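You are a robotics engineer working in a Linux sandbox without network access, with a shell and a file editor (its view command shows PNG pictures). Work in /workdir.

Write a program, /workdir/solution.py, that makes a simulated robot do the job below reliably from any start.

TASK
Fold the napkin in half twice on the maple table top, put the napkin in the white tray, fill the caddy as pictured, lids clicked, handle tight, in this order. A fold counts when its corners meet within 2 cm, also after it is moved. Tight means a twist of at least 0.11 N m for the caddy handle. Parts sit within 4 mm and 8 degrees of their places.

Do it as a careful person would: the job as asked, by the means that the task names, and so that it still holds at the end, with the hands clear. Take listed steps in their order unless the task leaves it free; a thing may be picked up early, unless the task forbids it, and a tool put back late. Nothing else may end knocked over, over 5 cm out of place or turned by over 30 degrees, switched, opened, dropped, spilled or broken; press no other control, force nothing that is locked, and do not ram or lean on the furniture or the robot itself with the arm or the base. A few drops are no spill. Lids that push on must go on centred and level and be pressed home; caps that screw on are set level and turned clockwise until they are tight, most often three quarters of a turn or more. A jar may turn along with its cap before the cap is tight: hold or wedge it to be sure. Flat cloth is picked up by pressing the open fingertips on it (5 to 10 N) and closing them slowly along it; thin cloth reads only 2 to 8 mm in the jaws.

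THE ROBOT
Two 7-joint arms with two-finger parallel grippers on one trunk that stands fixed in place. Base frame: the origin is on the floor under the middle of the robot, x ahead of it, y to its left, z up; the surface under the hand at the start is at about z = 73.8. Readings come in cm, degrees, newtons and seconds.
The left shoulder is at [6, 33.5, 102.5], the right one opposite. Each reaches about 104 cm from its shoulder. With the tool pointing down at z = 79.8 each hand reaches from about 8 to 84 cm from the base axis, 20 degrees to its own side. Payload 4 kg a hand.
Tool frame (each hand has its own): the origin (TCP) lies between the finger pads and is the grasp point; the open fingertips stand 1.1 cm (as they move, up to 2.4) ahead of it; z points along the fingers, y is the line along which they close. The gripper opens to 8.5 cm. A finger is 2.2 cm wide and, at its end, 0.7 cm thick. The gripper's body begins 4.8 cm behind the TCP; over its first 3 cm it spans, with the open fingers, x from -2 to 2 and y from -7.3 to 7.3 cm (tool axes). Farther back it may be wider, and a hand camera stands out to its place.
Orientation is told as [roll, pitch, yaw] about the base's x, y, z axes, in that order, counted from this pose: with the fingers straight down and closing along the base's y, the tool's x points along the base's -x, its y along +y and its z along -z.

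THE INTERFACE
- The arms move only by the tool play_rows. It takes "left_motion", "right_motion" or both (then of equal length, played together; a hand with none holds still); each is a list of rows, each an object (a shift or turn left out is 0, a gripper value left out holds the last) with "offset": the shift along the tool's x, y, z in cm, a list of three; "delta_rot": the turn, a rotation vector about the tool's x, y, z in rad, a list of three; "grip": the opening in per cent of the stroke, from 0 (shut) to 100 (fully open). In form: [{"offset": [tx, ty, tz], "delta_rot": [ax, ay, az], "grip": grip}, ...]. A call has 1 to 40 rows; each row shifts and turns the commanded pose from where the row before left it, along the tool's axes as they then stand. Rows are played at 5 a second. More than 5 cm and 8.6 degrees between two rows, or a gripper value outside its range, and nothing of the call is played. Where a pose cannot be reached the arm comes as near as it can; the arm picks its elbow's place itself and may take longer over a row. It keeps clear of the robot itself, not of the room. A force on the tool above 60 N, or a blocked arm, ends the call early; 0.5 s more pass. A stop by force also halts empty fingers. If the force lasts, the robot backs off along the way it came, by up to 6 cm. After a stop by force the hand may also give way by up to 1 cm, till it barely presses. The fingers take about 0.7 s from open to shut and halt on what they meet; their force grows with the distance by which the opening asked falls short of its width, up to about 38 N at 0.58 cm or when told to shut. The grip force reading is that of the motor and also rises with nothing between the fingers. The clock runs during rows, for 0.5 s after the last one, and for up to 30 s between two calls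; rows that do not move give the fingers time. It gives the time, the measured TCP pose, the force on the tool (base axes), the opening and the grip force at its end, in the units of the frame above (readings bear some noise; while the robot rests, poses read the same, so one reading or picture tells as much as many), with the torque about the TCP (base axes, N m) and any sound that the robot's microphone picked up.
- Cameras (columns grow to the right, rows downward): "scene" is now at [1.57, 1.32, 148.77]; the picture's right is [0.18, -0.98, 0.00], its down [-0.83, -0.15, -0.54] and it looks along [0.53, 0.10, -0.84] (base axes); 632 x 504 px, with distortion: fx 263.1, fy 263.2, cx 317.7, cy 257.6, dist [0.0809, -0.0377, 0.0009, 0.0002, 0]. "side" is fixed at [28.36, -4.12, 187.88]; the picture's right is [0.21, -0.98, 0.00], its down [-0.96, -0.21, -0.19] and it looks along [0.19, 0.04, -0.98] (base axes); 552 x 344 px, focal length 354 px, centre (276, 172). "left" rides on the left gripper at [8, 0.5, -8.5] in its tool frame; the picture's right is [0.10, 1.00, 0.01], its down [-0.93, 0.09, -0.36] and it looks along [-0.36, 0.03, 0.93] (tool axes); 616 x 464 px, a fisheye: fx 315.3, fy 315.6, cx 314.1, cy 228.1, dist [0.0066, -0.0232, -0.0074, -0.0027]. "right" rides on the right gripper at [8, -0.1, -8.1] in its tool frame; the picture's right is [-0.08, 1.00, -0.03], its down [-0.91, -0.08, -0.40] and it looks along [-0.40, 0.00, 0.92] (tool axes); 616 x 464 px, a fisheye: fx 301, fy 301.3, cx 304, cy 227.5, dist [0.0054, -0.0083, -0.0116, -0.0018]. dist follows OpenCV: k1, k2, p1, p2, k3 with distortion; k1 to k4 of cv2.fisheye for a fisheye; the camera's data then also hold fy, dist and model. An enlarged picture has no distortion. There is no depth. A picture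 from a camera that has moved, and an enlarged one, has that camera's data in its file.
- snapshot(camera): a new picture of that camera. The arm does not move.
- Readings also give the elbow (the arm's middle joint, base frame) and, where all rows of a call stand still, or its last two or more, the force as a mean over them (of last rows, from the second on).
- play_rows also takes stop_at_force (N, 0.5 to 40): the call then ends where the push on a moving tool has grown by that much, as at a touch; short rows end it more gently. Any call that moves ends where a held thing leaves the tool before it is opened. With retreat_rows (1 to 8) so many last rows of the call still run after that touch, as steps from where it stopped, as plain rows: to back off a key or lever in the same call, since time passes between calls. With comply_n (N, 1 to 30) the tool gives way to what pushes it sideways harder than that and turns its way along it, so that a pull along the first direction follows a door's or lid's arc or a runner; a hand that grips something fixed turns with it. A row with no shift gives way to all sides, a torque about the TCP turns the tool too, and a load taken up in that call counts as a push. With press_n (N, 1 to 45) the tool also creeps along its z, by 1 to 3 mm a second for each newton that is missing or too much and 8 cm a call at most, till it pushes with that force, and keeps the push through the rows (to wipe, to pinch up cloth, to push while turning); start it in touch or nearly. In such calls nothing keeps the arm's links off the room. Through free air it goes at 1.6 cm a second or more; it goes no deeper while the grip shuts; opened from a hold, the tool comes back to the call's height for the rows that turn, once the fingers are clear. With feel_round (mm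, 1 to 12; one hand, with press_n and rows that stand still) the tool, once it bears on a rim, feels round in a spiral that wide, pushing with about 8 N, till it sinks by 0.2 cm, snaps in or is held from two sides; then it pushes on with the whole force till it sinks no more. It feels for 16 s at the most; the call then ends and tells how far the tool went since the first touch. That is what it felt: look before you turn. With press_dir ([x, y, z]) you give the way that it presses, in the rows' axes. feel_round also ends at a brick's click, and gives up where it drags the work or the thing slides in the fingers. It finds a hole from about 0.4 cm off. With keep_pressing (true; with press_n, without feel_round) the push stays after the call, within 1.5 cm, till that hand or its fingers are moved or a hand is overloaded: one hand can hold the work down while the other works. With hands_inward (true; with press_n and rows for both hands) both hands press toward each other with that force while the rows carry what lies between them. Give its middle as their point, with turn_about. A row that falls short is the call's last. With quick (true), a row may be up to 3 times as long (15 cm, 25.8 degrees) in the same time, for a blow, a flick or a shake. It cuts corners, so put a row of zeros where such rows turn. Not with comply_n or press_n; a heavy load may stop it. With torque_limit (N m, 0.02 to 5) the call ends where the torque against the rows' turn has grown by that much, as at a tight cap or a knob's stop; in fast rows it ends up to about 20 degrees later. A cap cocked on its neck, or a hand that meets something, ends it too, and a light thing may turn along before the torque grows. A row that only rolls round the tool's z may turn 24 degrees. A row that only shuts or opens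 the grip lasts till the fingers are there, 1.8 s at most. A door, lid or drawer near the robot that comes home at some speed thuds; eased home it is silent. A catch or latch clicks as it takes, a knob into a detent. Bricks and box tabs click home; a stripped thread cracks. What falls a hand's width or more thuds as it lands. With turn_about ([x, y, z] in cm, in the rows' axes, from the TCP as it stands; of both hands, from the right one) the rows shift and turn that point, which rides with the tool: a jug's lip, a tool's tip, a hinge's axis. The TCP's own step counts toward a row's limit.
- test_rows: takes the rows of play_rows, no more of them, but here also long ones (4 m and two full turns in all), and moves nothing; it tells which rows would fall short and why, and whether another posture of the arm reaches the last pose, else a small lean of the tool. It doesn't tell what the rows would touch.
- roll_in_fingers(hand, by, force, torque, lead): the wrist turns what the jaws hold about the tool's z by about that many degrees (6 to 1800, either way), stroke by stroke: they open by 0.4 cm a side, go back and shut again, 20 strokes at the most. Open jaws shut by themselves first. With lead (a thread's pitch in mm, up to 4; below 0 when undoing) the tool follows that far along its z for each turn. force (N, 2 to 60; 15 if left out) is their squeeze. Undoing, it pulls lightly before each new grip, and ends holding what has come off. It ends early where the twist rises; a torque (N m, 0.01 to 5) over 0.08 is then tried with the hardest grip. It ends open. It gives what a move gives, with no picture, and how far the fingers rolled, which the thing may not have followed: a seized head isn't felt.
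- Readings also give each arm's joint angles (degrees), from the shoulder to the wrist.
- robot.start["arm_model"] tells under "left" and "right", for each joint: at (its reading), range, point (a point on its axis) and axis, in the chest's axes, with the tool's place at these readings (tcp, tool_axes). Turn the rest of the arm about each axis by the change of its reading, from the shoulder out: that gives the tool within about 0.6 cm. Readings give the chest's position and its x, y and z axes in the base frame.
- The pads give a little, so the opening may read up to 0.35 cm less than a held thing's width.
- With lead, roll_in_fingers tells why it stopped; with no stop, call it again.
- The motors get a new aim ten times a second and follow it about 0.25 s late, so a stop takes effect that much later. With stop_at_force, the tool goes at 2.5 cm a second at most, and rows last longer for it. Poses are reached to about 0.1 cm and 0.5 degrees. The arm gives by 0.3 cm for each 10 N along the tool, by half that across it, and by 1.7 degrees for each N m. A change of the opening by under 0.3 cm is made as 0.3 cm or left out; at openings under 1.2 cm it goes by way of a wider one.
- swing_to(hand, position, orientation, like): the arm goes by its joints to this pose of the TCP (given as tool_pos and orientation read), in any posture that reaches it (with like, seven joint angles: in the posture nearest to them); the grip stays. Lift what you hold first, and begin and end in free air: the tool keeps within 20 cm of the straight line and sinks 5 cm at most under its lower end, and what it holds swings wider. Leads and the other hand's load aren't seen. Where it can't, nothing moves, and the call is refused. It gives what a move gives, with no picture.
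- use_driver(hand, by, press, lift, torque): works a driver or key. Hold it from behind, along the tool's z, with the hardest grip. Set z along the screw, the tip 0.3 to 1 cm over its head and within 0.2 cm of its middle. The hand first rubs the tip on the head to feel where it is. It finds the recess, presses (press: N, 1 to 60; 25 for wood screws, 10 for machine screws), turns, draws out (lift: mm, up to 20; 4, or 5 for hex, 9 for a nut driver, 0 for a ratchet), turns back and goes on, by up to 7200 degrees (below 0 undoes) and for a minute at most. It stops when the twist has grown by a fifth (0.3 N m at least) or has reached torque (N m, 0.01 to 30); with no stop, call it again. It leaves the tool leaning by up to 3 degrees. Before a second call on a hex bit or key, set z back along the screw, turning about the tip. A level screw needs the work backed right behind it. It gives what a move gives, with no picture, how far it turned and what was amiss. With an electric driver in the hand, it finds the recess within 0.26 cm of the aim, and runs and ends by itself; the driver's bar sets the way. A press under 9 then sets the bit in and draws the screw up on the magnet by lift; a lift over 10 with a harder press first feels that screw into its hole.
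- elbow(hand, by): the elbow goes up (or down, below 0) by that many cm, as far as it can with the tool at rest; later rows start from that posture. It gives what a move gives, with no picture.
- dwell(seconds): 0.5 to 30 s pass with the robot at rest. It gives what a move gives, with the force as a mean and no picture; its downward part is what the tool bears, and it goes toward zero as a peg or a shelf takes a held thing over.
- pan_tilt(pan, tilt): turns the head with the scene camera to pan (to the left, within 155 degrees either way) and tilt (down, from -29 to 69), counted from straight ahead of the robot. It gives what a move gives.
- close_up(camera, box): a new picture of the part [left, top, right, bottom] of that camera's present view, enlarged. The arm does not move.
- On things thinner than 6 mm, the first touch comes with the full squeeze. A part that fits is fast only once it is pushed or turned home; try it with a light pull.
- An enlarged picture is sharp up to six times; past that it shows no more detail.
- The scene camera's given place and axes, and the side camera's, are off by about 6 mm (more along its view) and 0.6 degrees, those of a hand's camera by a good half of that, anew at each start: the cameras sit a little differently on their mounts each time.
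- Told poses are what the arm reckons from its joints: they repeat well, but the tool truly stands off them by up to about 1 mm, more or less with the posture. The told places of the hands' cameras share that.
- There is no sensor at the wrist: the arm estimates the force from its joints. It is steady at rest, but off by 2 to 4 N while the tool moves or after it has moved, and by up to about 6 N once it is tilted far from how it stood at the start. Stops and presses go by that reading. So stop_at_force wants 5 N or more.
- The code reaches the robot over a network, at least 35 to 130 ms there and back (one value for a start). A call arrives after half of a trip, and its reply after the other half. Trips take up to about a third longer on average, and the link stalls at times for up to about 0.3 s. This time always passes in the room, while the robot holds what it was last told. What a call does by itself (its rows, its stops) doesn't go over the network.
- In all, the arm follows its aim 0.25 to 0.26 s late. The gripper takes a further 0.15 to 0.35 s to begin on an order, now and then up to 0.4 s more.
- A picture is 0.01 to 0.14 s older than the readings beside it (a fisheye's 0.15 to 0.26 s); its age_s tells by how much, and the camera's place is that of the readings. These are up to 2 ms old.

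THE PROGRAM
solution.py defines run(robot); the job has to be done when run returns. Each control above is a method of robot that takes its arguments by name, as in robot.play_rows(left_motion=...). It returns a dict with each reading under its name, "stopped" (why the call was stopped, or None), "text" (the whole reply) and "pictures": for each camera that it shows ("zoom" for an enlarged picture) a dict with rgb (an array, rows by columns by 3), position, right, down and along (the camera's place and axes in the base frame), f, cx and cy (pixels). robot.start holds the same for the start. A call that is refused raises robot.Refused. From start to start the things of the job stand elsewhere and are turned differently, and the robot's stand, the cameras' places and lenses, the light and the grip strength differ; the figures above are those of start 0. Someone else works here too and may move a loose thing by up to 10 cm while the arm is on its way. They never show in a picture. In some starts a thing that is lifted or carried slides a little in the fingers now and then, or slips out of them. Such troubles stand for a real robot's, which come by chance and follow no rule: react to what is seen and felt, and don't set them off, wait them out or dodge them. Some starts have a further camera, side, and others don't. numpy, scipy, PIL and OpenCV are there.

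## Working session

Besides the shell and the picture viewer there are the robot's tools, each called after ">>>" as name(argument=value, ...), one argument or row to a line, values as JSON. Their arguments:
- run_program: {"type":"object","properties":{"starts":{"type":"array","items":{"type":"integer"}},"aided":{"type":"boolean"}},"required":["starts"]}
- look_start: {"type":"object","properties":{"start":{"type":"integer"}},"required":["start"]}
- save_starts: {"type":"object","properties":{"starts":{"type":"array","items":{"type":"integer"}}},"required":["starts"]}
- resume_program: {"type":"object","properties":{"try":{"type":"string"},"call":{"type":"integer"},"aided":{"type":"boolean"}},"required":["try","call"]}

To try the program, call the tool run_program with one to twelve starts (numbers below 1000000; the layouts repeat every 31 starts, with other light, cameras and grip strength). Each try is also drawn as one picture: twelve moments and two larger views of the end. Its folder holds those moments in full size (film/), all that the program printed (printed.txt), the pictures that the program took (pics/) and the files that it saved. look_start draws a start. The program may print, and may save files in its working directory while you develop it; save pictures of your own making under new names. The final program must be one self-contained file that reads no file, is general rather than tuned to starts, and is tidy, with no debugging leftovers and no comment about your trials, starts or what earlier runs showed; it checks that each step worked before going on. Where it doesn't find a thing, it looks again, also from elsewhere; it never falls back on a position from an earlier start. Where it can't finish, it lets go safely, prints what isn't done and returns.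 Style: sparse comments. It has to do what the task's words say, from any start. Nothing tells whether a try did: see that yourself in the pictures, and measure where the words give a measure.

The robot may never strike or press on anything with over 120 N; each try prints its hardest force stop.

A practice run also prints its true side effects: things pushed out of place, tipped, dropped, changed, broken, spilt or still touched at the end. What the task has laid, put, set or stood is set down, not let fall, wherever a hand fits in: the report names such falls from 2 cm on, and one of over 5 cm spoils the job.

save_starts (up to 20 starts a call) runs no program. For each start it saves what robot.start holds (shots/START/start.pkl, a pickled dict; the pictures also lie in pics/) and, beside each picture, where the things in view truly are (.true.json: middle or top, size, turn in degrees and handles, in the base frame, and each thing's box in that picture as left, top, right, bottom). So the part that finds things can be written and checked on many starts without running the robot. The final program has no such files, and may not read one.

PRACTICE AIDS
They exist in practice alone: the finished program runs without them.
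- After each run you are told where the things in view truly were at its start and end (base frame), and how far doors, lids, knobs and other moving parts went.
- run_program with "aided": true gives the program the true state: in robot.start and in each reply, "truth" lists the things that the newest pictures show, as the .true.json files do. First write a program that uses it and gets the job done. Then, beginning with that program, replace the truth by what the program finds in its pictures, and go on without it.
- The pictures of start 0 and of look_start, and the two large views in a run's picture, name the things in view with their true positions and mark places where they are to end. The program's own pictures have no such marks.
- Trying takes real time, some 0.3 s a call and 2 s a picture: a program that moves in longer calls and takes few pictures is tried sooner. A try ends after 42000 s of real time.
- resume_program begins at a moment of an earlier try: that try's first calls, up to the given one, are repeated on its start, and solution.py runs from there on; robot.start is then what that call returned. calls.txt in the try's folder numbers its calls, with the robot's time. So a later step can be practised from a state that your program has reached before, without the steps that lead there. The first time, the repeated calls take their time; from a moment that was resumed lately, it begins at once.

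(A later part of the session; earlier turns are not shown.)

```bash
cd /workdir && sed -n 800,1200p src/i_napkin.py; cat src/j_main.py
```

```text
        self.slide_strip(np.array([table.spot(-5.3, side + end * NAPKIN / 2) for end in (1, -1)]))

    def slide_strip(self, hem):
        """Bring the once folded napkin to where one end overhangs, pressing nearer to the end that has farther to go."""
        table, side = self.site.table, self.place.arm.side
        corner, far = hem[::side]
        yaw = heading(hem[0] - hem[1]) - 90
        spin = wrap(table.yaw + side * Turner.SKEW - yaw)
        amiss = np.array([0, NAPKIN * way(Turner.SKEW)[1]]) - Turner.OVERHANG - table.local(hem[::side])[:, 0]
        offset = (far - corner) * (1 + abs(amiss[1]) / np.abs(amiss).sum()) / 3 + 9 * way(yaw)
        along = (self.place.corner - corner) @ table.leftward
        goal = corner + spun((amiss[0] + 0.15 * np.sign(amiss[0]), along * (abs(along) > 1.5)), table.yaw) + spun(offset, spin)
        self.draper.slide(corner + offset, yaw + 90, [(goal, spin)])

    def fold_again(self, strip):
        self.place = self.place or self.place_for(Turner, self.draper)
        table, arm = self.site.table, self.place.arm
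        corner, target = strip.hem[::arm.side]
        askew = wrap(strip.yaw - table.yaw) - arm.side * Turner.SKEW
        inward, along = table.local(corner) - table.local(self.place.corner)
        if -0.45 < inward < 0.35 and abs(along) < 2.5 and abs(askew) < 3:
            self.place = None
            Turner(self.draper, arm, corner, strip.yaw).turn_over(target)
            self.folds, self.corners_toward = 2, strip.yaw - 135 * arm.side
        else:
            self.slide_strip(strip.hem)

    def into_tray(self, square):
        """Slide the napkin's corners over the table's edge, turned so that they lie on the left, and tow it from there."""
        site, table = self.site, self.site.table
        site.look_at_tray()
        middle = square.hem.mean(0) + 8.2 * way(square.yaw)
        toward = self.corners_toward + wrap(square.yaw + 45 - self.corners_toward, 90)
        spin = wrap(table.yaw + Tower.SKEW + 135 - toward)
        place = self.place_for(Tower, self.draper)
        here = Tower(self.draper, place.arm, square.hem[0], square.yaw)
        if site.in_tray(middle, -4.):
            self.draper.slide(middle, square.yaw, [(site.tray.xy, wrap(site.tray.yaw - square.yaw, 90))])
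        elif site.in_tray(middle, 4.):
            self.folds = 0
        elif abs(spin) < 10 and abs((here.corner - place.corner) @ table.inward) < 0.5 and here.cost() < place.cost() + 25:
            here.tow()
        else:
            halfway = [(table.spot(10, self.lane()), spin / 2)] * int(abs(spin) > 45)
            goal = place.corner + (square.length / 2, 8.2) @ place.frame
            self.draper.slide(middle, square.yaw, [*halfway, (goal, spin)])
            self.corners_toward = toward + spin

    def look(self):
        site = self.site
        if self.folds:
            site.park()
            site.look_at_cloth(site.table.spot(12, self.lane()), 32)
            site.look_at_cloth(site.cloth.spots.mean(0), 17)
        else:
            site.survey()
        self.hidden = self.hidden[site.cloth.read(site.cloth.mask, self.hidden) > 0.5]
        snapshot(self.site); p = self.site.cloth.packet(self.site.table.yaw)  # DEV
        log('packet', self.site.table.local(p.hem).round(1).tolist(), np.round(p[2:], 2)) if self.folds else 0  # DEV

    def glance(self):
        self.site.look_at_cloth(self.site.table.spot(17, self.lane()))
        snapshot(self.site)  # DEV

    def start_over(self):
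        if not self.clear_lane():
            self.shift_aside()
        elif not self.folds and self.hems_taken < 3 and self.take_hem():
            self.hems_taken += 1
            self.drape(NAPKIN, 29.8)
            if not self.open_hem():
                self.hems_taken += 1
            elif length := self.free_length():
                self.fold_once(length)
        else:
            self.hems_taken = 0
            self.hand_over()
        self.put_down()

    def put_down(self):
        """Lay down what is still held; where it hangs, draw it onto the table first."""
        draper = self.draper
        with contextlib.suppress(Slipped):
            if draper.held and (draper.station.height > 20 or self.site.table.local(draper.station.xy)[0] < 15):
                if len(draper.held) == 2:
                    draper.let_go([min(draper.held, key=lambda arm: arm.tip[2])])
                self.trail(0, 0)
            if draper.held:
                draper.lay_down()

    def is_done(self):
        return bool(self.folds == 2 and self.packet()) and self.site.in_tray(self.site.cloth.spots, 0.).mean() > 0.97

    def fold_away(self):
        """Take the napkin on step by step, each time from how it is seen to lie."""
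        stages = []
        for _ in range(60):
            stages.append(self.folds)
            packet = self.packet() if stages[-10:] != [self.folds] * 10 else None
            try:
                if packet:
                    (self.fold_again if self.folds == 1 else self.into_tray)(packet)
                else:
                    self.start_over()
            except Trouble as trouble:
                print(f'{trouble}; looking again')
                self.put_down()
            self.look()
            if self.is_done():
                return
            if SPY.over(): break  # DEV
        raise Trouble('the napkin does not lie folded in the tray')


def give_up(site):
    """Bring down whatever the hands still hold, and let go of it."""
    for arm in site.bot.arms:
        with contextlib.suppress(Trouble):
            if arm.gap > 0.08 and arm.reading('gripper_force') > 10:
                arm.move(at(arm.pos, min(arm.pos[2], site.level(2.5))), speed=0.5, stop_at_force=6)
                arm.grip(arm.gap + 1.5)
                arm.move(arm.within_reach(arm.pos + 8 * UP, arm.axes), speed=2)


def run(robot):
    site = Site(Bot(robot))
    to_do = ['fold the napkin twice and put it in the tray', 'fill the caddy']
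    try:
        site.explore()
        site.feel_table()
        site.calibrate()
        picker = Picker(site)
        Folder(picker).fold_away()
        del to_do[0]
        Assembly(picker).build()
        print('The napkin lies folded in the tray and the caddy is filled.')
    except Exception as trouble:
        print(f'Stopped: {trouble}. Not done: {"; ".join(to_do)}.')
        give_up(site)
    with contextlib.suppress(Trouble):
        site.park()
```

```bash
cd /workdir && cat src/h_cloth.py dev/devlib.py dev/t3.py dev/t5.py dev/u5.py dev/s2.sh dev/s1.sh dev/l.sh dev/z2.py
```

```text
NAPKIN, CHECK, HEM = 32., 1.165, 0.855

Corner = collections.namedtuple('Corner', 'xy yaw score plain')
Packet = collections.namedtuple('Packet', 'hem yaw length depth area flatness')
Border = collections.namedtuple('Border', 'xy yaw plainness')


def standard(values):
    values = values - values.mean(-1, keepdims=True)
    return values / (np.linalg.norm(values, axis=-1, keepdims=True) + 1e-9)


def checkedness(blue, window):
    """How well the samples in a window show stripes along both of its axes, from 0 to about 1."""
    waves = [np.abs(standard(blue) @ np.exp(1j * np.pi * part(window) / CHECK)) for part in (np.real, np.imag)]
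    return 2 * np.min(waves, 0) / np.sqrt(len(window))


class Cloth(Photo):
    """The checked napkin as a picture shows it."""

    def __init__(self, site, view, middle, half):
        self.table = table = site.table
        self.eye = view.eye
        self.view = view  # DEV
        super().__init__(view, middle, half, site.level(0.2), 0.15)
        self.blue = -self.tint.real - self.tint.imag
        open_top = table.in_view(view, self.xy, table.z, 5) & ~self.covered(view, table.z, site.posts(['napkin', 'tray']))
        open_top &= self.rgb.max(2) > 25
        checks = open_top & (self.blue > 0.2) & (hue_gap(self.tint, 'blue') < 35)
        checks = self.reshaped(self.reshaped(checks, cv2.MORPH_OPEN, 0.15), cv2.MORPH_CLOSE, 1.1)
        near = ndimage.distance_transform_edt(~self.largest(checks)) * self.cell
        bare = ~self.covered(view, table.z, site.posts(['napkin'])) & ~site.in_tray(self.xy, 0.)
        bare &= (table.local(self.xy)[..., 0] > -0.3) | (self.rgb.max(2) > 0.75 * np.median(self.rgb.max(2)[near < 1]))
        pale = table.woodiness(self.tint) < 0.5
        self.mask = self.largest(self.reshaped(open_top & pale & (near <= 1.9 * bare), cv2.MORPH_OPEN, 0.3))
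        self.spots = self.xy[self.mask]
        self.area = len(self.spots) * self.cell ** 2

    def reshaped(self, mask, operation, radius):
        return cv2.morphologyEx(mask.astype(np.uint8), operation, self.disc(radius)) > 0

    @staticmethod
    def largest(mask):
        labels, count = ndimage.label(mask)
        return labels == 1 + np.argmax(np.bincount(labels.ravel(), minlength=2)[1:])

    def covered(self, view, z, posts):
        """The cells that these posts hide."""
        mask = np.zeros((self.n, self.n), np.uint8)
        for *xy, radius, top in posts:
            ends = self.to_cells([xy, view.eye[:2] + (xy - view.eye[:2]) * (view.eye[2] - z) / (view.eye[2] - z - top)])
            cv2.line(mask, *np.round(ends).astype(int).tolist(), 1, int(2 * radius / self.cell) + 2)
        return mask > 0

    def pick(self, raster, places):
        cells = (places - complex(*self.origin)) / self.cell + (0.5 + 0.5j)
        return raster[cells.imag.astype(int).clip(0, self.n - 1), cells.real.astype(int).clip(0, self.n - 1)]

    def corners(self):
        """The napkin's own corners that lie flat and free. Their edges run along yaw and yaw + 90 degrees."""
        steps = HEM + (np.arange(-2, 9) + 0.5) * CHECK / 3
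        patch = np.add.outer(steps, 1j * steps).ravel()
        patch = patch[np.abs(patch) < 4.3]
        around = np.r_[steps - 0.5j, 1j * steps - 0.5]
        first, second = ((-1) ** ((part(patch) - HEM) // CHECK) for part in (np.real, np.imag))
        patterns = standard(np.array([first + second, first - second]))
        share = self.mean(self.mask, 2.5)
        rim = self.reshaped(self.mask, cv2.MORPH_DILATE, 0.7) & (share > 0.14) & (share < 0.33)
        places, yaws = self.xy[rim] @ [1, 1j], np.arange(0, 360, 4)
        scores = np.zeros((self.n, self.n))
        kinds = np.zeros((self.n, self.n), int)
        trials = []
        for spin in np.exp(1j * np.radians(yaws)):
            inner, outer = (np.add.outer(places, offsets * spin) for offsets in (patch, around))
            shape = self.pick(self.mask, inner).mean(1) ** 2 * (1 - self.pick(self.mask, outer).mean(1))
            trials += list(np.abs(patterns @ standard(self.pick(self.blue, inner)).T) * shape)
        scores[rim], kinds[rim] = np.max(trials, 0), np.argmax(trials, 0)
        return [Corner(xy, yaws[kinds[cell] // 2], score, kinds[cell] % 2 == 0)
                for xy, cell, score in self.peaks(scores, 0.7, 4, 3.) if self.table.local(xy)[0] > -2.5]

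    def near_corners(self):
        """The two corners of a whole hem that lies stretched out nearest to the robot, or none."""
        pairs = [(a, b) for a, b in itertools.permutations(self.corners, 2)
                 if a.plain != b.plain and 22 < norm(a.xy - b.xy) < NAPKIN + 1.5
                 and abs(wrap(heading(b.xy - a.xy) - a.yaw)) < 30 and abs(wrap(heading(a.xy - b.xy) - b.yaw - 90)) < 30]
        return min(pairs, key=lambda pair: self.table.local(pair[0].xy + pair[1].xy)[0], default=())

    def footprint(self):
        """The spots that are cloth even if the heap stands up and hides the table behind it."""
        sight = self.spots - self.eye[:2]
        return self.spots[self.read(self.mask, self.spots + 2.2 * sight / (self.eye[2] - self.table.z)) > 0.5]

    def border(self):
        """Points a centimetre apart, anticlockwise round the cloth, and how plainly each lies on a flat, straight hem."""
        line = max(cv2.findContours(self.mask.astype(np.uint8), cv2.RETR_EXTERNAL, cv2.CHAIN_APPROX_NONE)[0], key=len)
        line = ndimage.gaussian_filter1d(self.to_xy(line[::-1, 0]), 2, axis=0, mode='wrap') @ [1, 1j]
        walked = np.cumsum(np.abs(line - np.roll(line, 1)))
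        line = np.interp(np.arange(1, walked[-1]), walked, line)
        chords = np.roll(line, -3) - np.roll(line, 3)
        window = np.add.outer(np.arange(-7.5, 8), 1j * np.arange(1, 9)).ravel() * CHECK / 4
        blue = self.pick(self.blue, line[:, None] + np.outer(chords / np.abs(chords), window))
        plainness = checkedness(blue, window) * np.interp(np.abs(chords), [5.5, 5.85], [0, 1])
        return Border(np.c_[line.real, line.imag], np.degrees(np.angle(chords)), plainness)

    def inner_spots(self):
        depth = ndimage.distance_transform_edt(self.mask) * self.cell
        return self.xy[depth >= min(6., 0.9 * depth.max())]

    def packet(self, facing):
        """The folded cloth as a rectangle that faces about this way. The hem is its near side, from left to right."""
        yaw = facing + wrap(cv2.minAreaRect(self.spots.astype(np.float32))[2] - facing, 90)
        ahead, aside = (self.spots @ way(yaw + np.array([0, 90]))).T
        hem = []
        for side in (1, -1):
            near = ahead[side * aside > (side * aside).max() - 4].min()
            hem.append(spun((near, side * (side * aside[ahead < near + 4]).max()), yaw))
        depths = [np.ptp(ahead[np.abs(aside - middle) < 1]) for middle in np.percentile(aside, [15, 30, 50, 70, 85])]
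        return Packet(np.array(hem), heading(hem[0] - hem[1]) - 90, norm(hem[0] - hem[1]), np.median(depths), self.area,
                      max(self.regularity(self.spots.mean(0), yaw + tweak) for tweak in range(-8, 9, 2)))

    def regularity(self, middle, yaw):
        """How evenly the checks run on round about a place."""
        window = np.add.outer(np.arange(-15, 15), 1j * np.arange(-15, 15)).ravel() * CHECK / 3
        return checkedness(self.pick(self.blue, complex(*middle) + window * complex(*way(yaw))), window)

    def posts(self):
        """The heap as upright cylinders, highest in its middle."""
        depth = (ndimage.distance_transform_edt(self.mask) * self.cell)[::8, ::8]
        keep = (depth > 0.5) & ((depth < 2) | (np.indices(depth.shape) % 2 == 0).all(0))
        return [(*xy, min(d, 2.), min(1 + d, 4.5)) for xy, d in zip(self.xy[::8, ::8][keep], depth[keep])]


# ---- dev helpers ----
import time, pickle, os, re
_LOG = open('log.txt', 'w', buffering=1)
np.set_printoptions(precision=2, suppress=True, linewidth=200)
def log(*a): _LOG.write(' '.join(map(str,a))+'\n')
def print(*a): log('PRINT',SPY.n,*a)
class Spy:
    def __init__(s, robot):
        s._r = robot; s.Refused = robot.Refused; s.n = 0; s.t0 = time.time(); s.truth = {}
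        s.resumed = None
        s.start = robot.start
        if 'arm_model' not in robot.start or robot.start.get('time_s', 1) > 0:
            k = int(re.search(r'start(\d+)', os.getcwd()).group(1))
            s.start = pickle.load(open(f'/workdir/dev/starts/{k}.pkl', 'rb')); s.resumed = robot.start
        else:
            k = int(re.search(r'start(\d+)', os.getcwd()).group(1))
            pickle.dump(dict(robot.start), open(f'/workdir/dev/starts/{k}.pkl', 'wb'))
        s.k = k; s.begin = s.now = robot.start.get('time_s', 0)
        for t in (s.start.get('truth') or []) + (robot.start.get('truth') or []): s.truth[t['name']] = t
    def over(s): return s.now > s.begin + P.get('cap', 600)
    def __getattr__(s, name):
        def f(**kw):
            t = time.time(); s.n += 1
            try: o = getattr(s._r, name)(**kw)
            except s.Refused as e:
                log(f'  #{s.n} {name} REFUSED {e}'); raise
            if s.resumed is not None and not s.begin: s.begin = o.get('time_s', 0)
            s.now = o.get('time_s', s.now)
            for th in o.get('truth') or []: s.truth[th['name']] = th
            hs = [h for h in ('left', 'right') if h + '_motion' in kw or kw.get('hand') == h]
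            ex = ' '.join(f"{h[0].upper()} {o[h+'_tool_pos']} {o[h+'_orientation']} F{o[h+'_force']} g{o[h+'_finger_gap']} j{[round(x) for x in o[h+'_joint angles']]}" for h in hs if h + '_tool_pos' in o)
            opt = {k: v for k, v in kw.items() if 'motion' not in k and k not in ('hand', 'position', 'orientation', 'like')}
            log(f"  #{s.n} {name} {opt or ''} r{time.time()-t:.1f} t{o.get('time_s','')} {ex} {(o.get('stopped') or '')[:150]}")
            return o
        return f
def dev_bot(robot):
    global SPY
    SPY = Spy(robot); bot = Bot(SPY)
    if SPY.resumed is not None:
        bot.state.update(SPY.resumed)
        if 'left_tool_pos' not in SPY.resumed: bot.wait(0.5)
        bot.look('scene')
    return bot
def nap(tag=''):
    n = SPY.truth.get('napkin')
    if n: log('NAP', tag, n['own_corners'], 'open', n['lies_open'], 'top', n['top_z'], {k: v for k, v in n.items() if k not in ('own_corners', 'lies_open', 'top_z', 'box', 'name', 'corners')})
    return n and np.array(n['own_corners'])

FS=[]
_fi=Folder.__init__
def _finit(s,p): _fi(s,p); FS[:]=[s]
Folder.__init__=_finit
def checkpoint(site,tag):
    """state for resume_program"""
    b=site.bot; plain=lambda s:s and tuple(s)
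    d=dict(errors=b.errors,whites=b.whites,wood=b.wood,table=dict(site.table.__dict__),caddy=plain(site.caddy),tray=plain(site.tray),parts={n:tuple(p) for n,p in site.parts.items()},
           fitted=site.fitted,ahead=site.ahead,arm=site.arm.name,heap=site.heap,n=SPY.n,F=[(f.folds,f.place and (f.place.arm.name,f.place.corner,f.place.yaw+90*f.place.arm.side),f.corners_toward) for f in FS])
    pickle.dump(d,open(f'state_{tag}.pkl','wb'))
def restore(site,path):
    d=pickle.load(open(path,'rb')); b=site.bot
    b.errors,b.whites,b.wood=d['errors'],d['whites'],d['wood']; site.table=Table.__new__(Table); site.table.__dict__.update(d['table'])
    site.caddy,site.tray=Sighting(*d['caddy']),Sighting(*d['tray']); site.parts={n:Sighting(*p) for n,p in d['parts'].items()}
    site.fitted,site.ahead,site.arm,site.heap=d['fitted'],d['ahead'],getattr(b,d['arm']),d['heap']; SPY.n+=d['n']
def check(site):
    T=SPY.truth
    nm=lambda n:'caddy handle' if n[1]=='wooden' else n[1]+(' sprinkle shaker' if n[0].endswith('shaker') else ' shaker lid')
    if T: log('CHECK z %.2f'%(site.table.z-T['maple table top']['top'][2]),len(site.parts),np.array([norm(p.xy-T[nm(n)]['centre'][:2]) for n,p in site.parts.items() if nm(n) in T]))
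def guarded(f):
    def run(robot):
        try: f(dev_bot(robot))
        except Exception:
            import traceback; log(traceback.format_exc())
    return run
SHOTS=[0]
def snapshot(site):
    """table-aligned top view with mask outline and corners"""
    tb,c=site.table,site.cloth; k=0.14
    S,Tt=np.meshgrid(np.arange(42,-4,-k),np.arange(80,20,-k),indexing='ij')
    xy=tb.corner+S[...,None]*tb.inward+Tt[...,None]*tb.leftward
    im=c.view.sample(np.dstack([xy,np.full(S.shape,tb.z+.2)])).copy()
    m=c.read(c.mask,xy)>0.5; im[m&~ndimage.binary_erosion(m)]=(0,255,0)
    px=lambda p:tuple(int(v) for v in ((np.array([42,80])-tb.local(p))/k)[::-1])
    for q in c.corners: cv2.circle(im,px(q.xy),7,(255,0,0),1)
    n=SPY.truth.get('napkin')
    if n:
        cs=np.array(n['own_corners'])
        for i,p in enumerate(cs): cv2.putText(im,str(i),px(p),0,0.45,(255,255,0),1)
        D=np.linalg.norm(cs[:,None]-cs,axis=2)
        log('NAP',SHOTS[0],'call',SPY.n,n['lies_open'],*((' '.join('%.1f,%.1f,%.1f'%(*tb.local(p),p[2]-tb.z) for p in cs),'near',np.sort(D,1)[:,1].round(1),'spread %.1f'%D.max()) if np.sort(D,1)[:,1].max()<6 else ()))
    cv2.imwrite(f'pics/9{SHOTS[0]:02d}.png',im[:,:,::-1]); checkpoint(site,SHOTS[0]); dump(site,SHOTS[0]); SHOTS[0]+=1
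def dump(site,tag):
    d=dict(site.cloth.view.__dict__); d['rgb']=cv2.imencode('.jpg',d['rgb'],[cv2.IMWRITE_JPEG_QUALITY,98,cv2.IMWRITE_JPEG_SAMPLING_FACTOR,cv2.IMWRITE_JPEG_SAMPLING_FACTOR_444])[1]
    pickle.dump((d,SPY.truth.get('napkin')),open(f'view_{tag}.pkl','wb'))
def resumed(bot,run,tag):
    site=Site(bot); restore(site,f'/workdir/runs/{run}/state_{tag}.pkl'); site.survey(); SHOTS[0]=10*(tag//10+1)
    F=Folder(Picker(site))
    for f in pickle.load(open(f'/workdir/runs/{run}/state_{tag}.pkl','rb')).get('F',[]):
        F.folds,F.corners_toward=f[0],f[2]; F.place=f[1] and Turner(F.draper,getattr(bot,f[1][0]),*f[1][1:])
    return site,F
def hanging(site,tag='HANG',arms=None):
    if not SPY.truth: return
    b=site.bot; tb=site.table; m=np.mean([a.tip for a in arms or b.arms],0); keep(b.zoom('scene',m-7*UP,16))
    log(tag,' '.join('%.1f,%.1f,%.1f'%(*(tb.local(p)-tb.local(m)),p[2]-m[2]) for p in np.array(SPY.truth['napkin']['own_corners'])))

import json
P={}
def params(**d):
    q=json.load(open('/workdir/dev/queue.json')); P.update(d)
    if q: P.update(q[0]); log('PARAMS',q[0]); json.dump(q[1:],open('/workdir/dev/queue.json','w'))
KEPT=[0]
def keep(view,flip=False):
    cv2.imwrite(f'pics/k{KEPT[0]:02d}.png',view.rgb[::-1,::-1,::-1] if flip else view.rgb[:,:,::-1]); KEPT[0]+=1
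def lag(site):
    if not P.get('lag'): return
    b=site.bot; b.wait(0.5); c=np.array(SPY.truth['napkin']['own_corners']); log(' lag',np.linalg.norm(c-b.right.tip,axis=1).round(1),b.left.gap,b.right.gap)
def lag2(site,tag=''):
    b=site.bot; b.wait(0.5); c=site.table.local(np.array(SPY.truth['napkin']['own_corners']))
    log(' ',tag,'len %.1f lag %.1f %.1f across %.1f %.1f s %.1f %.1f mid %.1f'%(c[0,1]-c[1,1],c[3,1]-c[0,1],c[1,1]-c[2,1],c[3,0]-c[0,0],c[2,0]-c[1,0],c[0,0],c[1,0],c[:,1].mean()-site.table.local(b.right.tip)[1]),b.left.gap,b.right.gap)
def ridge(site):
    if SPY.truth: keep(site.bot.zoom('scene',(site.bot.left.tip+site.bot.right.tip)/2,14))
def corners(site,tag=''):
    if not SPY.truth: return
    site.bot.look('scene'); tb=site.table
    log(' ',tag,' '.join('%.1f,%.1f,%.1f'%(*tb.local(p),p[2]-tb.z) for p in np.array(SPY.truth['napkin']['own_corners'])),'g',site.bot.left.gap,site.bot.right.gap,'call',SPY.n)
def verdict(site):
    if not SPY.truth: return
    site.park(); site.bot.look('scene'); T=SPY.truth; c=T['sprinkle caddy']; z=T['maple table top']['top'][2]; c0=[t for t in SPY.start['truth'] if t['name']=='sprinkle caddy'][0]
    f=lambda n,xy:'%.2f/%.1f'%(norm(np.array(T[n]['centre'][:2])-xy),T[n]['centre'][2]-z) if n in T else '?'
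    yaw=site.caddy.yaw+wrap(c['yaw']-site.caddy.yaw,90); w=lambda k:np.array(c['centre'][:2])+spun(WELLS[k],yaw)
    log('END caddy %.1f %d'%(norm(np.subtract(c['centre'],c0['centre'])),wrap(c['yaw']-c0['yaw'])),'H',f('caddy handle',c['centre'][:2]),'S',*[f(k+' sprinkle shaker',w(k)) for k in WELLS],'L',*[f(k+' shaker lid',w(k)) for k in WELLS])
@guarded
def run(bot):
    P['cap']=800
    site=Site(bot)
    site.explore(); site.feel_table(); site.calibrate(); check(site); snapshot(site)
    p=Picker(site); F=Folder(p); log('lane',F.lane())
    try: F.fold_away(); log('NAPKIN DONE',SPY.now)
    except Trouble as t: log('NAPKIN FAILED',t); return
    keep(bot.zoom('scene',at(site.tray.xy,site.table.z),17))
    try: Assembly(p).build()
    finally: verdict(site); keep(bot.zoom('scene',at(site.caddy.xy,site.table.z+3),12))
@guarded
def run(bot):
    P['cap']=520
    site=Site(bot)
    site.explore(); site.feel_table(); site.calibrate(); check(site); snapshot(site)
    p=Picker(site); F=Folder(p); log('lane',F.lane())
    try: F.fold_away(); log('NAPKIN DONE',SPY.now)
    except Trouble as t: log('NAPKIN FAILED',t)
@guarded
def run(bot):
    params(run='083_start29',tag=5,cap=200)
    site,F=resumed(bot,P['run'],P['tag']); tb=site.table
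    a,b=site.cloth.near_corners()
    if tb.local(a.xy)[0]<0.5:
        m=(a.xy+b.xy)/2+21*tb.inward; F.draper.slide(m,tb.yaw+90,[(m+3*tb.inward,0)]); F.look()
    try: F.fold_away(); log('NAPKIN DONE',SPY.now)
    except Trouble as t: log('NAPKIN FAILED',t)
#!/bin/bash
# s2.sh n [width] : compact stories of the last n runs
cd /workdir; for d in $(ls runs | tail -${1:-1}); do echo == $d; dev/s1.sh $d 140 | sed -E 's/strays[^|]*\|//g; s/CHECK[^|]*\|//; s/\|  (half|over)[^|]*//g; s/\|  down[^|]*//g; s/\|slide [LR] [0-9]\b//g; s/ -?[0-9.]+,[0-9.]+,-?[0-9.]+ -?[0-9.]+,[0-9.]+,-?[0-9.]+ -?[0-9.]+,[0-9.]+,-?[0-9.]+ -?[0-9.]+,[0-9.]+,-?[0-9.]+ near/ near/g; s/ c[0-9]+ / /g; s/str [0-9.]+ -> ([0-9.]+) pull ([-0-9.]+) [0-9]/str \1\/\2/g; s/[][()]//g; s/  +/ /g' | cut -c1-${2:-2400}; done; date
#!/bin/bash
# s1.sh run : one-line-ish story
cd /workdir; grep -v -E "^  #|^  File|^    |^Traceback|^calib|^places|^$|^HANG|^take|^hollow" runs/$1/log.txt | sed -E "s/np.float64//g; s/'//g; s/, /,/g; s/ call / c/; s/left/L/g; s/right/R/g; s/pinched/P/; s/stretched/str/; s/NAP /N/" | cut -c1-${2:-130} | uniq | tr '\n' '|'; echo
#!/bin/bash
# l.sh run from to : log lines without pictures
cd /workdir; d=${1:-$(ls runs | tail -1)}; [ "$d" = . ] && d=$(ls runs | tail -1)
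awk -v a=${2:-0} -v b=${3:-99999} '/^  #/{n=substr($1,2)+0} n>=a&&n<=b' runs/$d/log.txt | grep -v -E "snapshot|close_up" | sed -E 's/play_rows //; s/ r[0-9.]+ / /; s/, /,/g; s/^ +//' | cut -c1-${4:-230}
# z2.py r run:tag ... : views centred on the cloth
import sys
exec(open('dev/vw.py').read())
ims=[]; r=sys.argv[1]
for a in sys.argv[2:]:
    run,tag=a.split(':'); site,tr=load(run,int(tag)); v=site.cloth.view; tb=site.table
    p=at(site.cloth.spots.mean(0),tb.z); c=v.project(p); k=norm(v.project(p+at(tb.leftward,0))-c)*float(r)
    M=np.array([[190/k,0,190-c[0]*190/k],[0,190/k,165-c[1]*190/k]]); im=cv2.warpAffine(v.rgb,M,(380,330),flags=cv2.INTER_CUBIC)
    for i,q in enumerate(tr['own_corners'] if tr else []):
        x=(M@np.r_[v.project(q),1]).astype(int); cv2.circle(im,tuple(x.tolist()),2,(255,0,0),-1)
    ims.append(im); print(a,[(tb.local(q.xy).round(1).tolist(),round(q.score,2)) for q in site.cloth.corners])
while len(ims)%4 and len(ims)>4: ims.append(ims[0]*0)
cv2.imwrite('pics/m.png',np.vstack([np.hstack(ims[i:i+4]) for i in range(0,len(ims),4)])[:,:,::-1])
```

```bash
cd /workdir && ls -d */ | head; ls runs 2>/dev/null | tail -8; ls -d tries/* 2>/dev/null | tail -8; df -h . | tail -1
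```

```text
__pycache__/
dev/
pics/
runs/
shots/
src/
src_v6/
src_v7/
src_v8/
src_v9/
109_start29
110_start29
111_start29
112_start29
113_start10
113_start14
113_start17
113_start3
/dev/vda        252G  5.6G   76G   7% /
```

```bash
cd /workdir && for k in 3 14; do echo == $k; grep -v -E "^  #|^  File|^    |^Traceback|^calib|^places|^$|^HANG|^take|^hollow|strays" runs/113_start$k/log.txt | sed -E "s/np.float64//g; s/'//g; s/, /,/g" | cut -c1-170; done
```

```text
== 3
CHECK z 0.01 9 [0.13 0.02 0.11 0.02 0.11 0.06 0.1  0.02 0.12]
NAP 0 call 23 0.24
place Turner right 28 56
place Tower left 38 177
lane 43.55011246800605
pinched 0 [(right,[33.3,37.8],0.2)]
NAP 1 call 64 0.35
NAP 2 call 66 0.32
pinched 0 [(left,[3.5,46.4],0.2)]
stretched 26.6 -> 40.7 pull 1.6 1
NAP 3 call 79 0.26
pinched 0 [(right,[12.4,41.6],0.68)]
stretched 19.9 -> 30.7 pull 2.9 1
NAP 4 call 97 0.82
NAP 5 call 99 0.81
NAP 6 call 115 0.87
pinched 3 [(left,[5.7,57.2],0.52),(right,[6.5,27.1],0.56)]
stretched 29.4 -> 31.4 pull 1.2 7
NAP 7 call 133 0.85
lengths [26.58 26.54] span 31.4 side [ 16.41 -15.57]
place Turner right 30 21
NAP 8 call 138 0.78
  half -1.7,61.3,-2.7 22.0,61.6,3.8 22.0,29.1,3.9 -1.7,29.7,-2.9 g 0.2 0.2 call 139
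NAP 9 call 141 0.43 -1.6,61.5,-2.8 -0.9,61.9,0.1 -0.9,29.3,-0.0 -1.4,29.8,-3.0 near [3.  3.  3.1 3.1] spread 32.6
  down -1.6,61.5,-2.8 -0.9,61.9,0.1 -0.9,29.3,-0.0 -1.4,29.8,-3.0 g 0.2 0.2 call 142
fold at [12.51 12.61 12.67 12.73 14.17]
NAP 10 call 147 0.75
  half -1.4,61.5,-4.1 20.7,61.4,3.8 20.7,29.2,4.1 -1.1,29.6,-4.3 g 0.2 0.2 call 148
NAP 11 call 150 0.4 -1.1,61.5,-4.5 -0.9,61.7,-0.0 -0.8,29.6,0.1 -1.6,29.7,-4.0 near [4.5 4.5 4.2 4.2] spread 32.3
  down -1.1,61.5,-4.5 -0.9,61.7,-0.0 -0.8,29.6,0.1 -1.6,29.7,-4.0 g 0.2 0.2 call 151
fold at [11.43 11.58 11.61 11.63  8.64]
  opened -1.0,61.3,-4.6 -2.3,60.6,-2.7 -2.0,30.7,-3.3 -1.2,29.9,-4.3 g 4.04 4.04 call 154
slide right 3
NAP 12 call 163 0.5 1.2,61.1,0.3 2.7,60.3,0.5 -2.5,31.5,-1.0 -2.7,31.0,-2.5 near [1.7 1.7 1.6 1.6] spread 30.4
packet [[1.3,61.7],[-3.7,30.7]] [ 31.35  17.07 539.5    0.65]
slide left 3
NAP 13 call 170 0.5 1.9,61.1,0.3 3.4,60.3,0.5 -2.0,31.4,-0.3 -2.7,31.1,-1.3 near [1.8 1.8 1.3 1.3] spread 30.4
packet [[2.0,61.7],[-3.3,30.8]] [ 31.28  16.92 540.72   0.57]
  beneath 1.9,61.1,0.3 3.4,60.4,0.4 -1.3,31.6,2.5 -1.8,32.2,2.6 g 6.04 6.04 call 177
  taken -1.1,32.8,0.8: 1.9,61.1,0.3 3.4,60.4,0.4 -1.2,31.2,1.5 -2.2,31.5,1.4 g 6.04 0.2 call 179
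pull 1.0
NAP 14 call 186 0.47 3.2,61.1,0.3 4.7,60.1,0.5 -1.2,31.2,1.6 -2.1,31.5,1.5 near [1.8 1.8 0.9 0.9] spread 30.3
arc 15 [[-22.0,-13.0],[-24.0,21.0]]
  over 2.9,61.9,0.3 4.5,61.0,0.5 3.1,57.7,2.9 2.1,57.6,2.5 g 0.48 0.2 call 188
NAP 15 call 196 0.27 2.8,61.8,0.3 4.4,61.1,0.5 3.5,59.7,0.2 2.4,58.9,0.6 near [1.8 1.6 1.5 1.5] spread 3.0
packet [[2.7,62.2],[1.4,44.7]] [ 17.52  17.18 288.94   0.79]
place Tower left 38 141
slide left 1
NAP 16 call 204 0.27 -3.3,37.4,-0.4 -1.6,37.5,0.5 -1.9,35.9,-0.0 -2.4,34.5,0.5 near [1.9 1.7 1.5 1.5] spread 3.2
packet [[-3.8,37.7],[3.9,21.3]] [ 18.08  17.05 293.38   0.74]
pinched 1 [(right,[6.5,29.8],0.16)]
NAP 17 call 212 0.35
pinched 0 [(left,[5.8,50.5],0.6)]
stretched 24.0 -> 34.4 pull 3.0 1
NAP 18 call 225 0.39
pinched 0 [(right,[10.5,38.2],0.12)]
stretched 24.0 -> 33.2 pull 3.3 1
NAP 19 call 243 0.76
NAP 20 call 245 0.77
NAP 21 call 261 0.81
pinched 3 [(left,[5.8,57.1],0.64),(right,[8.8,26.8],0.52)]
stretched 30.0 -> 31.4 pull 0.7 5
NAP 22 call 277 0.88
lengths [26.66 26.47] span 31.4 side [ 15.67 -16.34]
place Turner right 30 21
NAP 23 call 282 0.82
  half 22.2,61.6,4.0 -2.2,60.9,-2.5 -1.6,29.1,-2.8 22.2,29.0,3.6 g 0.2 0.2 call 283
NAP 24 call 285 0.44 -0.9,61.2,-0.0 -1.8,60.9,-2.9 -2.1,29.0,-3.0 -0.9,28.5,0.1 near [3.1 3.1 3.4 3.4] spread 32.7
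  down -0.9,61.2,-0.0 -1.8,60.8,-2.9 -2.1,29.0,-3.0 -0.9,28.4,0.1 g 0.2 0.2 call 286
fold at [11.82 11.91 11.99 12.2   8.97]
  opened -1.9,60.8,-3.2 -1.8,60.8,-3.1 -1.0,29.2,-4.4 -1.2,29.1,-4.2 g 4.0 4.04 call 289
slide right 3
NAP 25 call 296 0.41 -1.9,60.8,-3.2 -1.8,60.8,-3.1 -1.0,29.2,-4.4 -1.1,29.1,-4.2 near [0.1 0.1 0.3 0.3] spread 31.8
packet [[-2.9,61.2],[-2.9,28.6]] [ 32.6   14.49 470.95   0.91]
pinched 1 [(right,[3.1,34.6],0.36)]
NAP 26 call 304 0.46
NAP 27 call 306 0.41
pinched 13 [(left,[6.0,36.9],0.2)]
stretched 24.0 -> 36.1 pull 7.3 1
NAP 28 call 320 0.42
pinched 0 [(right,[11.2,38.5],0.16)]
stretched 23.4 -> 31.4 pull 1.9 1
NAP 29 call 337 0.8
NAP 30 call 339 0.79
NAP 31 call 353 0.83
pinched 3 [(left,[6.0,56.6],0.2),(right,[8.1,26.4],0.44)]
stretched 29.7 -> 31.5 pull 1.8 6
NAP 32 call 370 0.84
lengths [26.36 26.48] span 31.5 side [ 15.63 -16.49]
place Turner right 24 20
NAP 33 call 375 0.8
  half -2.0,22.7,-2.4 -1.3,54.7,-2.9 21.8,55.5,4.1 22.0,22.9,3.8 g 0.2 0.2 call 376
NAP 34 call 378 0.42 -2.0,22.5,-3.9 -1.3,54.5,-3.0 -1.0,54.9,0.5 -1.0,22.3,-0.0 near [4.  3.5 3.5 4. ] spread 32.7
  down -2.0,22.5,-3.9 -1.2,54.5,-3.0 -1.0,54.9,0.5 -0.9,22.3,-0.0 g 0.2 0.2 call 379
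fold at [11.59 11.67 11.82 11.93 11.18]
  opened -0.6,22.7,-4.7 -1.0,54.5,-3.1 -1.7,54.5,-3.2 -1.2,22.8,-4.6 g 4.0 4.04 call 382
slide right 3
NAP 35 call 389 0.42 -0.5,22.7,-4.7 -1.0,54.5,-3.1 -1.7,54.5,-3.2 -1.2,22.8,-4.6 near [0.7 0.7 0.7 0.7] spread 31.9
packet [[-2.7,54.8],[-2.8,22.2]] [ 32.6   14.13 460.44   0.91]
NAPKIN FAILED the napkin does not lie folded in the tray
== 14
CHECK z 0.02 9 [0.39 0.04 0.08 0.05 0.05 0.09 0.06 0.04 0.02]
NAP 0 call 23 0.23
place Turner left 62 43
place Tower left 46 158
lane 43.519941353051124
pinched 1 [(right,[29.8,35.0],0.6)]
NAP 1 call 53 0.37
NAP 2 call 55 0.36
pinched 18 [(left,[2.5,40.9],0.76)]
stretched 27.3 -> 40.9 pull 1.0 1
NAP 3 call 68 0.36
pinched 3 [(right,[9.3,42.3],0.36)]
stretched 20.6 -> 29.5 pull 0.6 1
NAP 4 call 85 0.8
NAP 5 call 87 0.8
NAP 6 call 101 0.84
pinched 21 [(left,[6.2,57.6],0.52),(right,[6.1,27.4],0.69)]
stretched 29.5 -> 31.6 pull 1.9 7
NAP 7 call 119 0.82
NAP 8 call 133 0.88
pinched 21 [(left,[8.0,60.2],0.64),(right,[7.3,29.8],0.56)]
stretched 29.7 -> 31.3 pull 1.2 6
NAP 9 call 150 0.85
lengths [26.35 26.4 ] span 31.3 side [ 15.89 -16.29]
place Turner left 62 19
NAP 10 call 155 0.77
  half 22.1,62.0,3.7 -1.9,61.4,-2.8 -1.8,29.5,-2.7 22.1,29.5,3.4 g 0.2 0.2 call 156
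NAP 11 call 158 0.43 -0.7,61.9,-0.0 -1.7,61.3,-2.9 -1.8,29.5,-3.0 -0.9,29.3,-0.0 near [3.1 3.1 3.1 3.1] spread 32.7
  down -0.7,61.9,-0.0 -1.7,61.3,-2.9 -1.9,29.4,-2.9 -0.9,29.3,-0.0 g 0.2 0.2 call 159
fold at [12.67 12.8  12.89 12.95 13.04]
NAP 12 call 164 0.73
  half 20.6,61.9,3.8 -1.3,61.3,-4.3 -1.5,29.3,-4.2 20.6,29.5,3.3 g 0.2 0.2 call 165
NAP 13 call 167 0.41 -0.9,61.6,0.6 -1.3,61.1,-4.5 -1.2,29.2,-4.4 -0.8,29.3,-0.1 near [5.1 5.1 4.3 4.3] spread 32.8
  down -0.9,61.6,0.6 -1.4,61.2,-4.4 -1.2,29.2,-4.4 -0.8,29.3,-0.1 g 0.2 0.2 call 168
fold at [12.5  11.63 11.67 11.6  13.04]
  opened -1.8,61.2,-3.3 -1.0,61.2,-4.7 -1.0,29.2,-4.5 -1.7,29.7,-3.2 g 4.0 3.96 call 171
slide right 2
NAP 14 call 178 0.51 -2.6,60.2,-1.1 -2.9,60.0,-2.6 2.3,29.5,0.1 3.4,30.2,0.2 near [1.5 1.5 1.3 1.3] spread 31.1
packet [[-4.4,60.2],[2.2,29.1]] [ 31.83  17.04 549.38   0.81]
slide right 2
NAP 15 call 185 0.51 -1.5,60.3,-0.2 -2.6,60.0,-0.5 2.4,29.3,0.1 3.5,30.0,0.2 near [1.3 1.3 1.3 1.3] spread 31.2
packet [[-3.0,60.4],[2.3,28.9]] [ 31.98  16.9  548.82   0.81]
  beneath -0.2,61.3,0.3 -0.4,60.0,2.0 2.4,29.3,0.1 3.5,30.0,0.2 g 6.01 6.01 call 191
  taken -1.1,58.3,0.9: -0.1,61.2,0.7 -0.1,59.7,2.1 2.4,29.3,0.1 3.5,30.0,0.2 g 0.0 6.01 call 193
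PRINT 197 the fingers did not catch the overhanging corners; looking again
NAP 16 call 200 0.51 -0.4,61.1,0.1 -1.6,60.3,1.1 2.4,29.3,0.1 3.5,30.0,0.2 near [1.7 1.7 1.3 1.3] spread 31.9
packet [[-1.7,61.3],[2.1,29.1]] [ 32.4   16.83 546.79   0.84]
place Turner left 62 19
slide right 2
NAP 17 call 207 0.51 -1.4,61.1,-0.3 -2.9,60.2,0.1 2.6,29.2,0.1 3.6,29.8,0.2 near [1.7 1.7 1.2 1.2] spread 32.2
packet [[-3.1,61.1],[2.4,28.8]] [ 32.73  16.84 551.36   0.84]
  beneath -1.0,60.2,2.7 -1.5,59.9,2.8 2.6,29.2,0.1 3.6,29.8,0.2 g 6.03 6.01 call 213
  taken -1.0,59.0,0.9: -1.3,60.7,1.9 -2.0,60.5,1.8 2.6,29.2,0.1 3.6,29.8,0.2 g 0.2 6.01 call 215
pull 0.8
NAP 18 call 222 0.49 -0.6,60.8,2.2 -1.3,60.5,2.1 3.1,29.8,0.1 4.3,30.5,0.2 near [0.7 0.7 1.3 1.3] spread 31.3
arc 14 [[-19.0,29.0],[-26.0,-3.0]]
  over 3.2,32.5,3.1 2.1,32.4,2.7 4.2,28.2,-0.0 5.3,28.8,0.2 g 0.2 0.15 call 224
NAP 19 call 232 0.27 3.9,30.6,0.2 3.0,30.4,0.1 4.2,28.2,-0.0 5.2,28.8,0.2 near [1.  1.  1.1 1.1] spread 2.8
packet [[-0.5,44.3],[3.4,27.9]] [ 16.87  17.41 291.15   0.75]
place Tower left 46 134
slide right 3
NAP 20 call 240 0.27 -3.5,40.4,-1.2 -3.0,42.3,-0.4 -4.4,38.9,-3.4 -4.1,38.5,-2.2 near [2.1 2.1 1.3 1.3] spread 4.7
packet [[5.2,52.6],[-6.3,39.1]] [ 17.71  16.98 300.6    0.76]
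pinched 1 [(right,[3.0,39.1],0.52)]
NAP 21 call 248 0.38
NAP 22 call 250 0.3
pinched 18 [(left,[7.6,44.3],0.64)]
stretched 24.0 -> 38.1 pull 1.7 1
NAP 23 call 263 0.4
pinched 0 [(right,[10.1,39.8],0.56)]
stretched 22.3 -> 29.9 pull 3.2 1
NAP 24 call 281 0.8
NAP 25 call 283 0.8
NAP 26 call 297 0.88
pinched 21 [(left,[7.0,59.2],0.48),(right,[5.8,28.7],0.71)]
stretched 30.0 -> 31.8 pull 1.2 7
NAP 27 call 315 0.84
lengths [26.29 26.64] span 31.8 side [ 16.66 -15.57]
place Turner left 62 19
NAP 28 call 320 0.8
  half 22.4,62.0,3.5 22.0,29.4,3.3 -1.3,30.0,-3.0 -1.6,61.8,-2.7 g 0.2 0.2 call 321
NAP 29 call 323 0.41 -0.7,62.3,-0.0 -1.1,29.7,0.1 -1.6,30.0,-3.1 -0.9,61.7,-4.3 near [4.4 3.3 3.3 4.4] spread 32.6
  down -0.7,62.3,-0.0 -1.1,29.7,0.1 -1.7,30.0,-3.1 -0.9,61.7,-4.3 g 0.2 0.2 call 324
fold at [12.46 11.78 11.78 11.67 12.67]
  opened -1.0,61.8,-4.4 -1.1,30.1,-4.6 -0.4,30.2,-4.7 -0.2,61.9,-4.6 g 4.0 4.0 call 327
slide right 2
NAP 30 call 334 0.41 -1.0,61.8,-4.4 -1.3,30.3,-4.5 -0.4,30.2,-4.6 -0.3,61.9,-4.6 near [0.7 0.8 0.8 0.7] spread 31.6
packet [[-3.5,62.4],[-3.6,29.8]] [ 32.52  14.87 477.36   0.83]
slide right 2
NAP 31 call 341 0.46 -1.4,61.3,-4.3 -2.3,30.5,-1.5 -1.8,30.4,-2.2 -0.6,61.3,-4.5 near [0.8 0.9 0.9 0.8] spread 31.1
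packet [[-3.8,62.3],[-3.1,30.0]] [ 32.29  15.86 506.23   0.87]
slide right 2
NAP 32 call 348 0.46 -1.4,61.3,-4.3 -2.3,30.5,-1.4 -1.8,30.4,-2.1 -0.6,61.3,-4.5 near [0.8 0.9 0.9 0.8] spread 31.1
packet [[-3.8,62.3],[-3.1,30.0]] [ 32.29  15.87 506.54   0.87]
slide right 2
NAP 33 call 355 0.48 -2.0,60.8,-3.8 0.2,30.2,0.1 -0.1,30.1,-0.0 -1.4,60.9,-4.0 near [0.6 0.3 0.3 0.6] spread 31.2
packet [[-4.4,61.6],[-0.2,29.8]] [ 32.1   16.41 526.23   0.8 ]
slide right 2
NAP 34 call 362 0.48 -2.0,60.8,-3.8 0.2,30.2,0.1 -0.1,30.1,-0.0 -1.4,60.9,-4.0 near [0.6 0.3 0.3 0.6] spread 31.2
packet [[-4.4,61.6],[-0.2,29.8]] [ 32.1   16.39 525.98   0.8 ]
slide right 2
NAP 35 call 369 0.51 -2.4,60.7,-2.2 2.6,30.3,0.1 2.3,30.1,-0.0 -2.2,60.8,-2.5 near [0.4 0.3 0.3 0.4] spread 31.1
packet [[-3.9,61.2],[2.3,29.6]] [ 32.2   16.47 534.46   0.8 ]
slide right 2
NAP 36 call 376 0.51 -2.5,60.8,-2.1 2.6,30.3,0.1 2.3,30.1,-0.0 -2.2,60.9,-2.5 near [0.5 0.3 0.3 0.5] spread 31.2
packet [[-3.9,61.2],[2.3,29.6]] [ 32.2  16.5 535.    0.8]
slide right 2
NAP 37 call 383 0.51 -2.5,60.8,-2.1 2.6,30.3,0.1 2.3,30.1,-0.0 -2.2,60.9,-2.5 near [0.5 0.3 0.3 0.5] spread 31.2
packet [[-3.9,61.2],[2.3,29.6]] [ 32.2   16.51 535.16   0.8 ]
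NAPKIN FAILED the napkin does not lie folded in the tray
```

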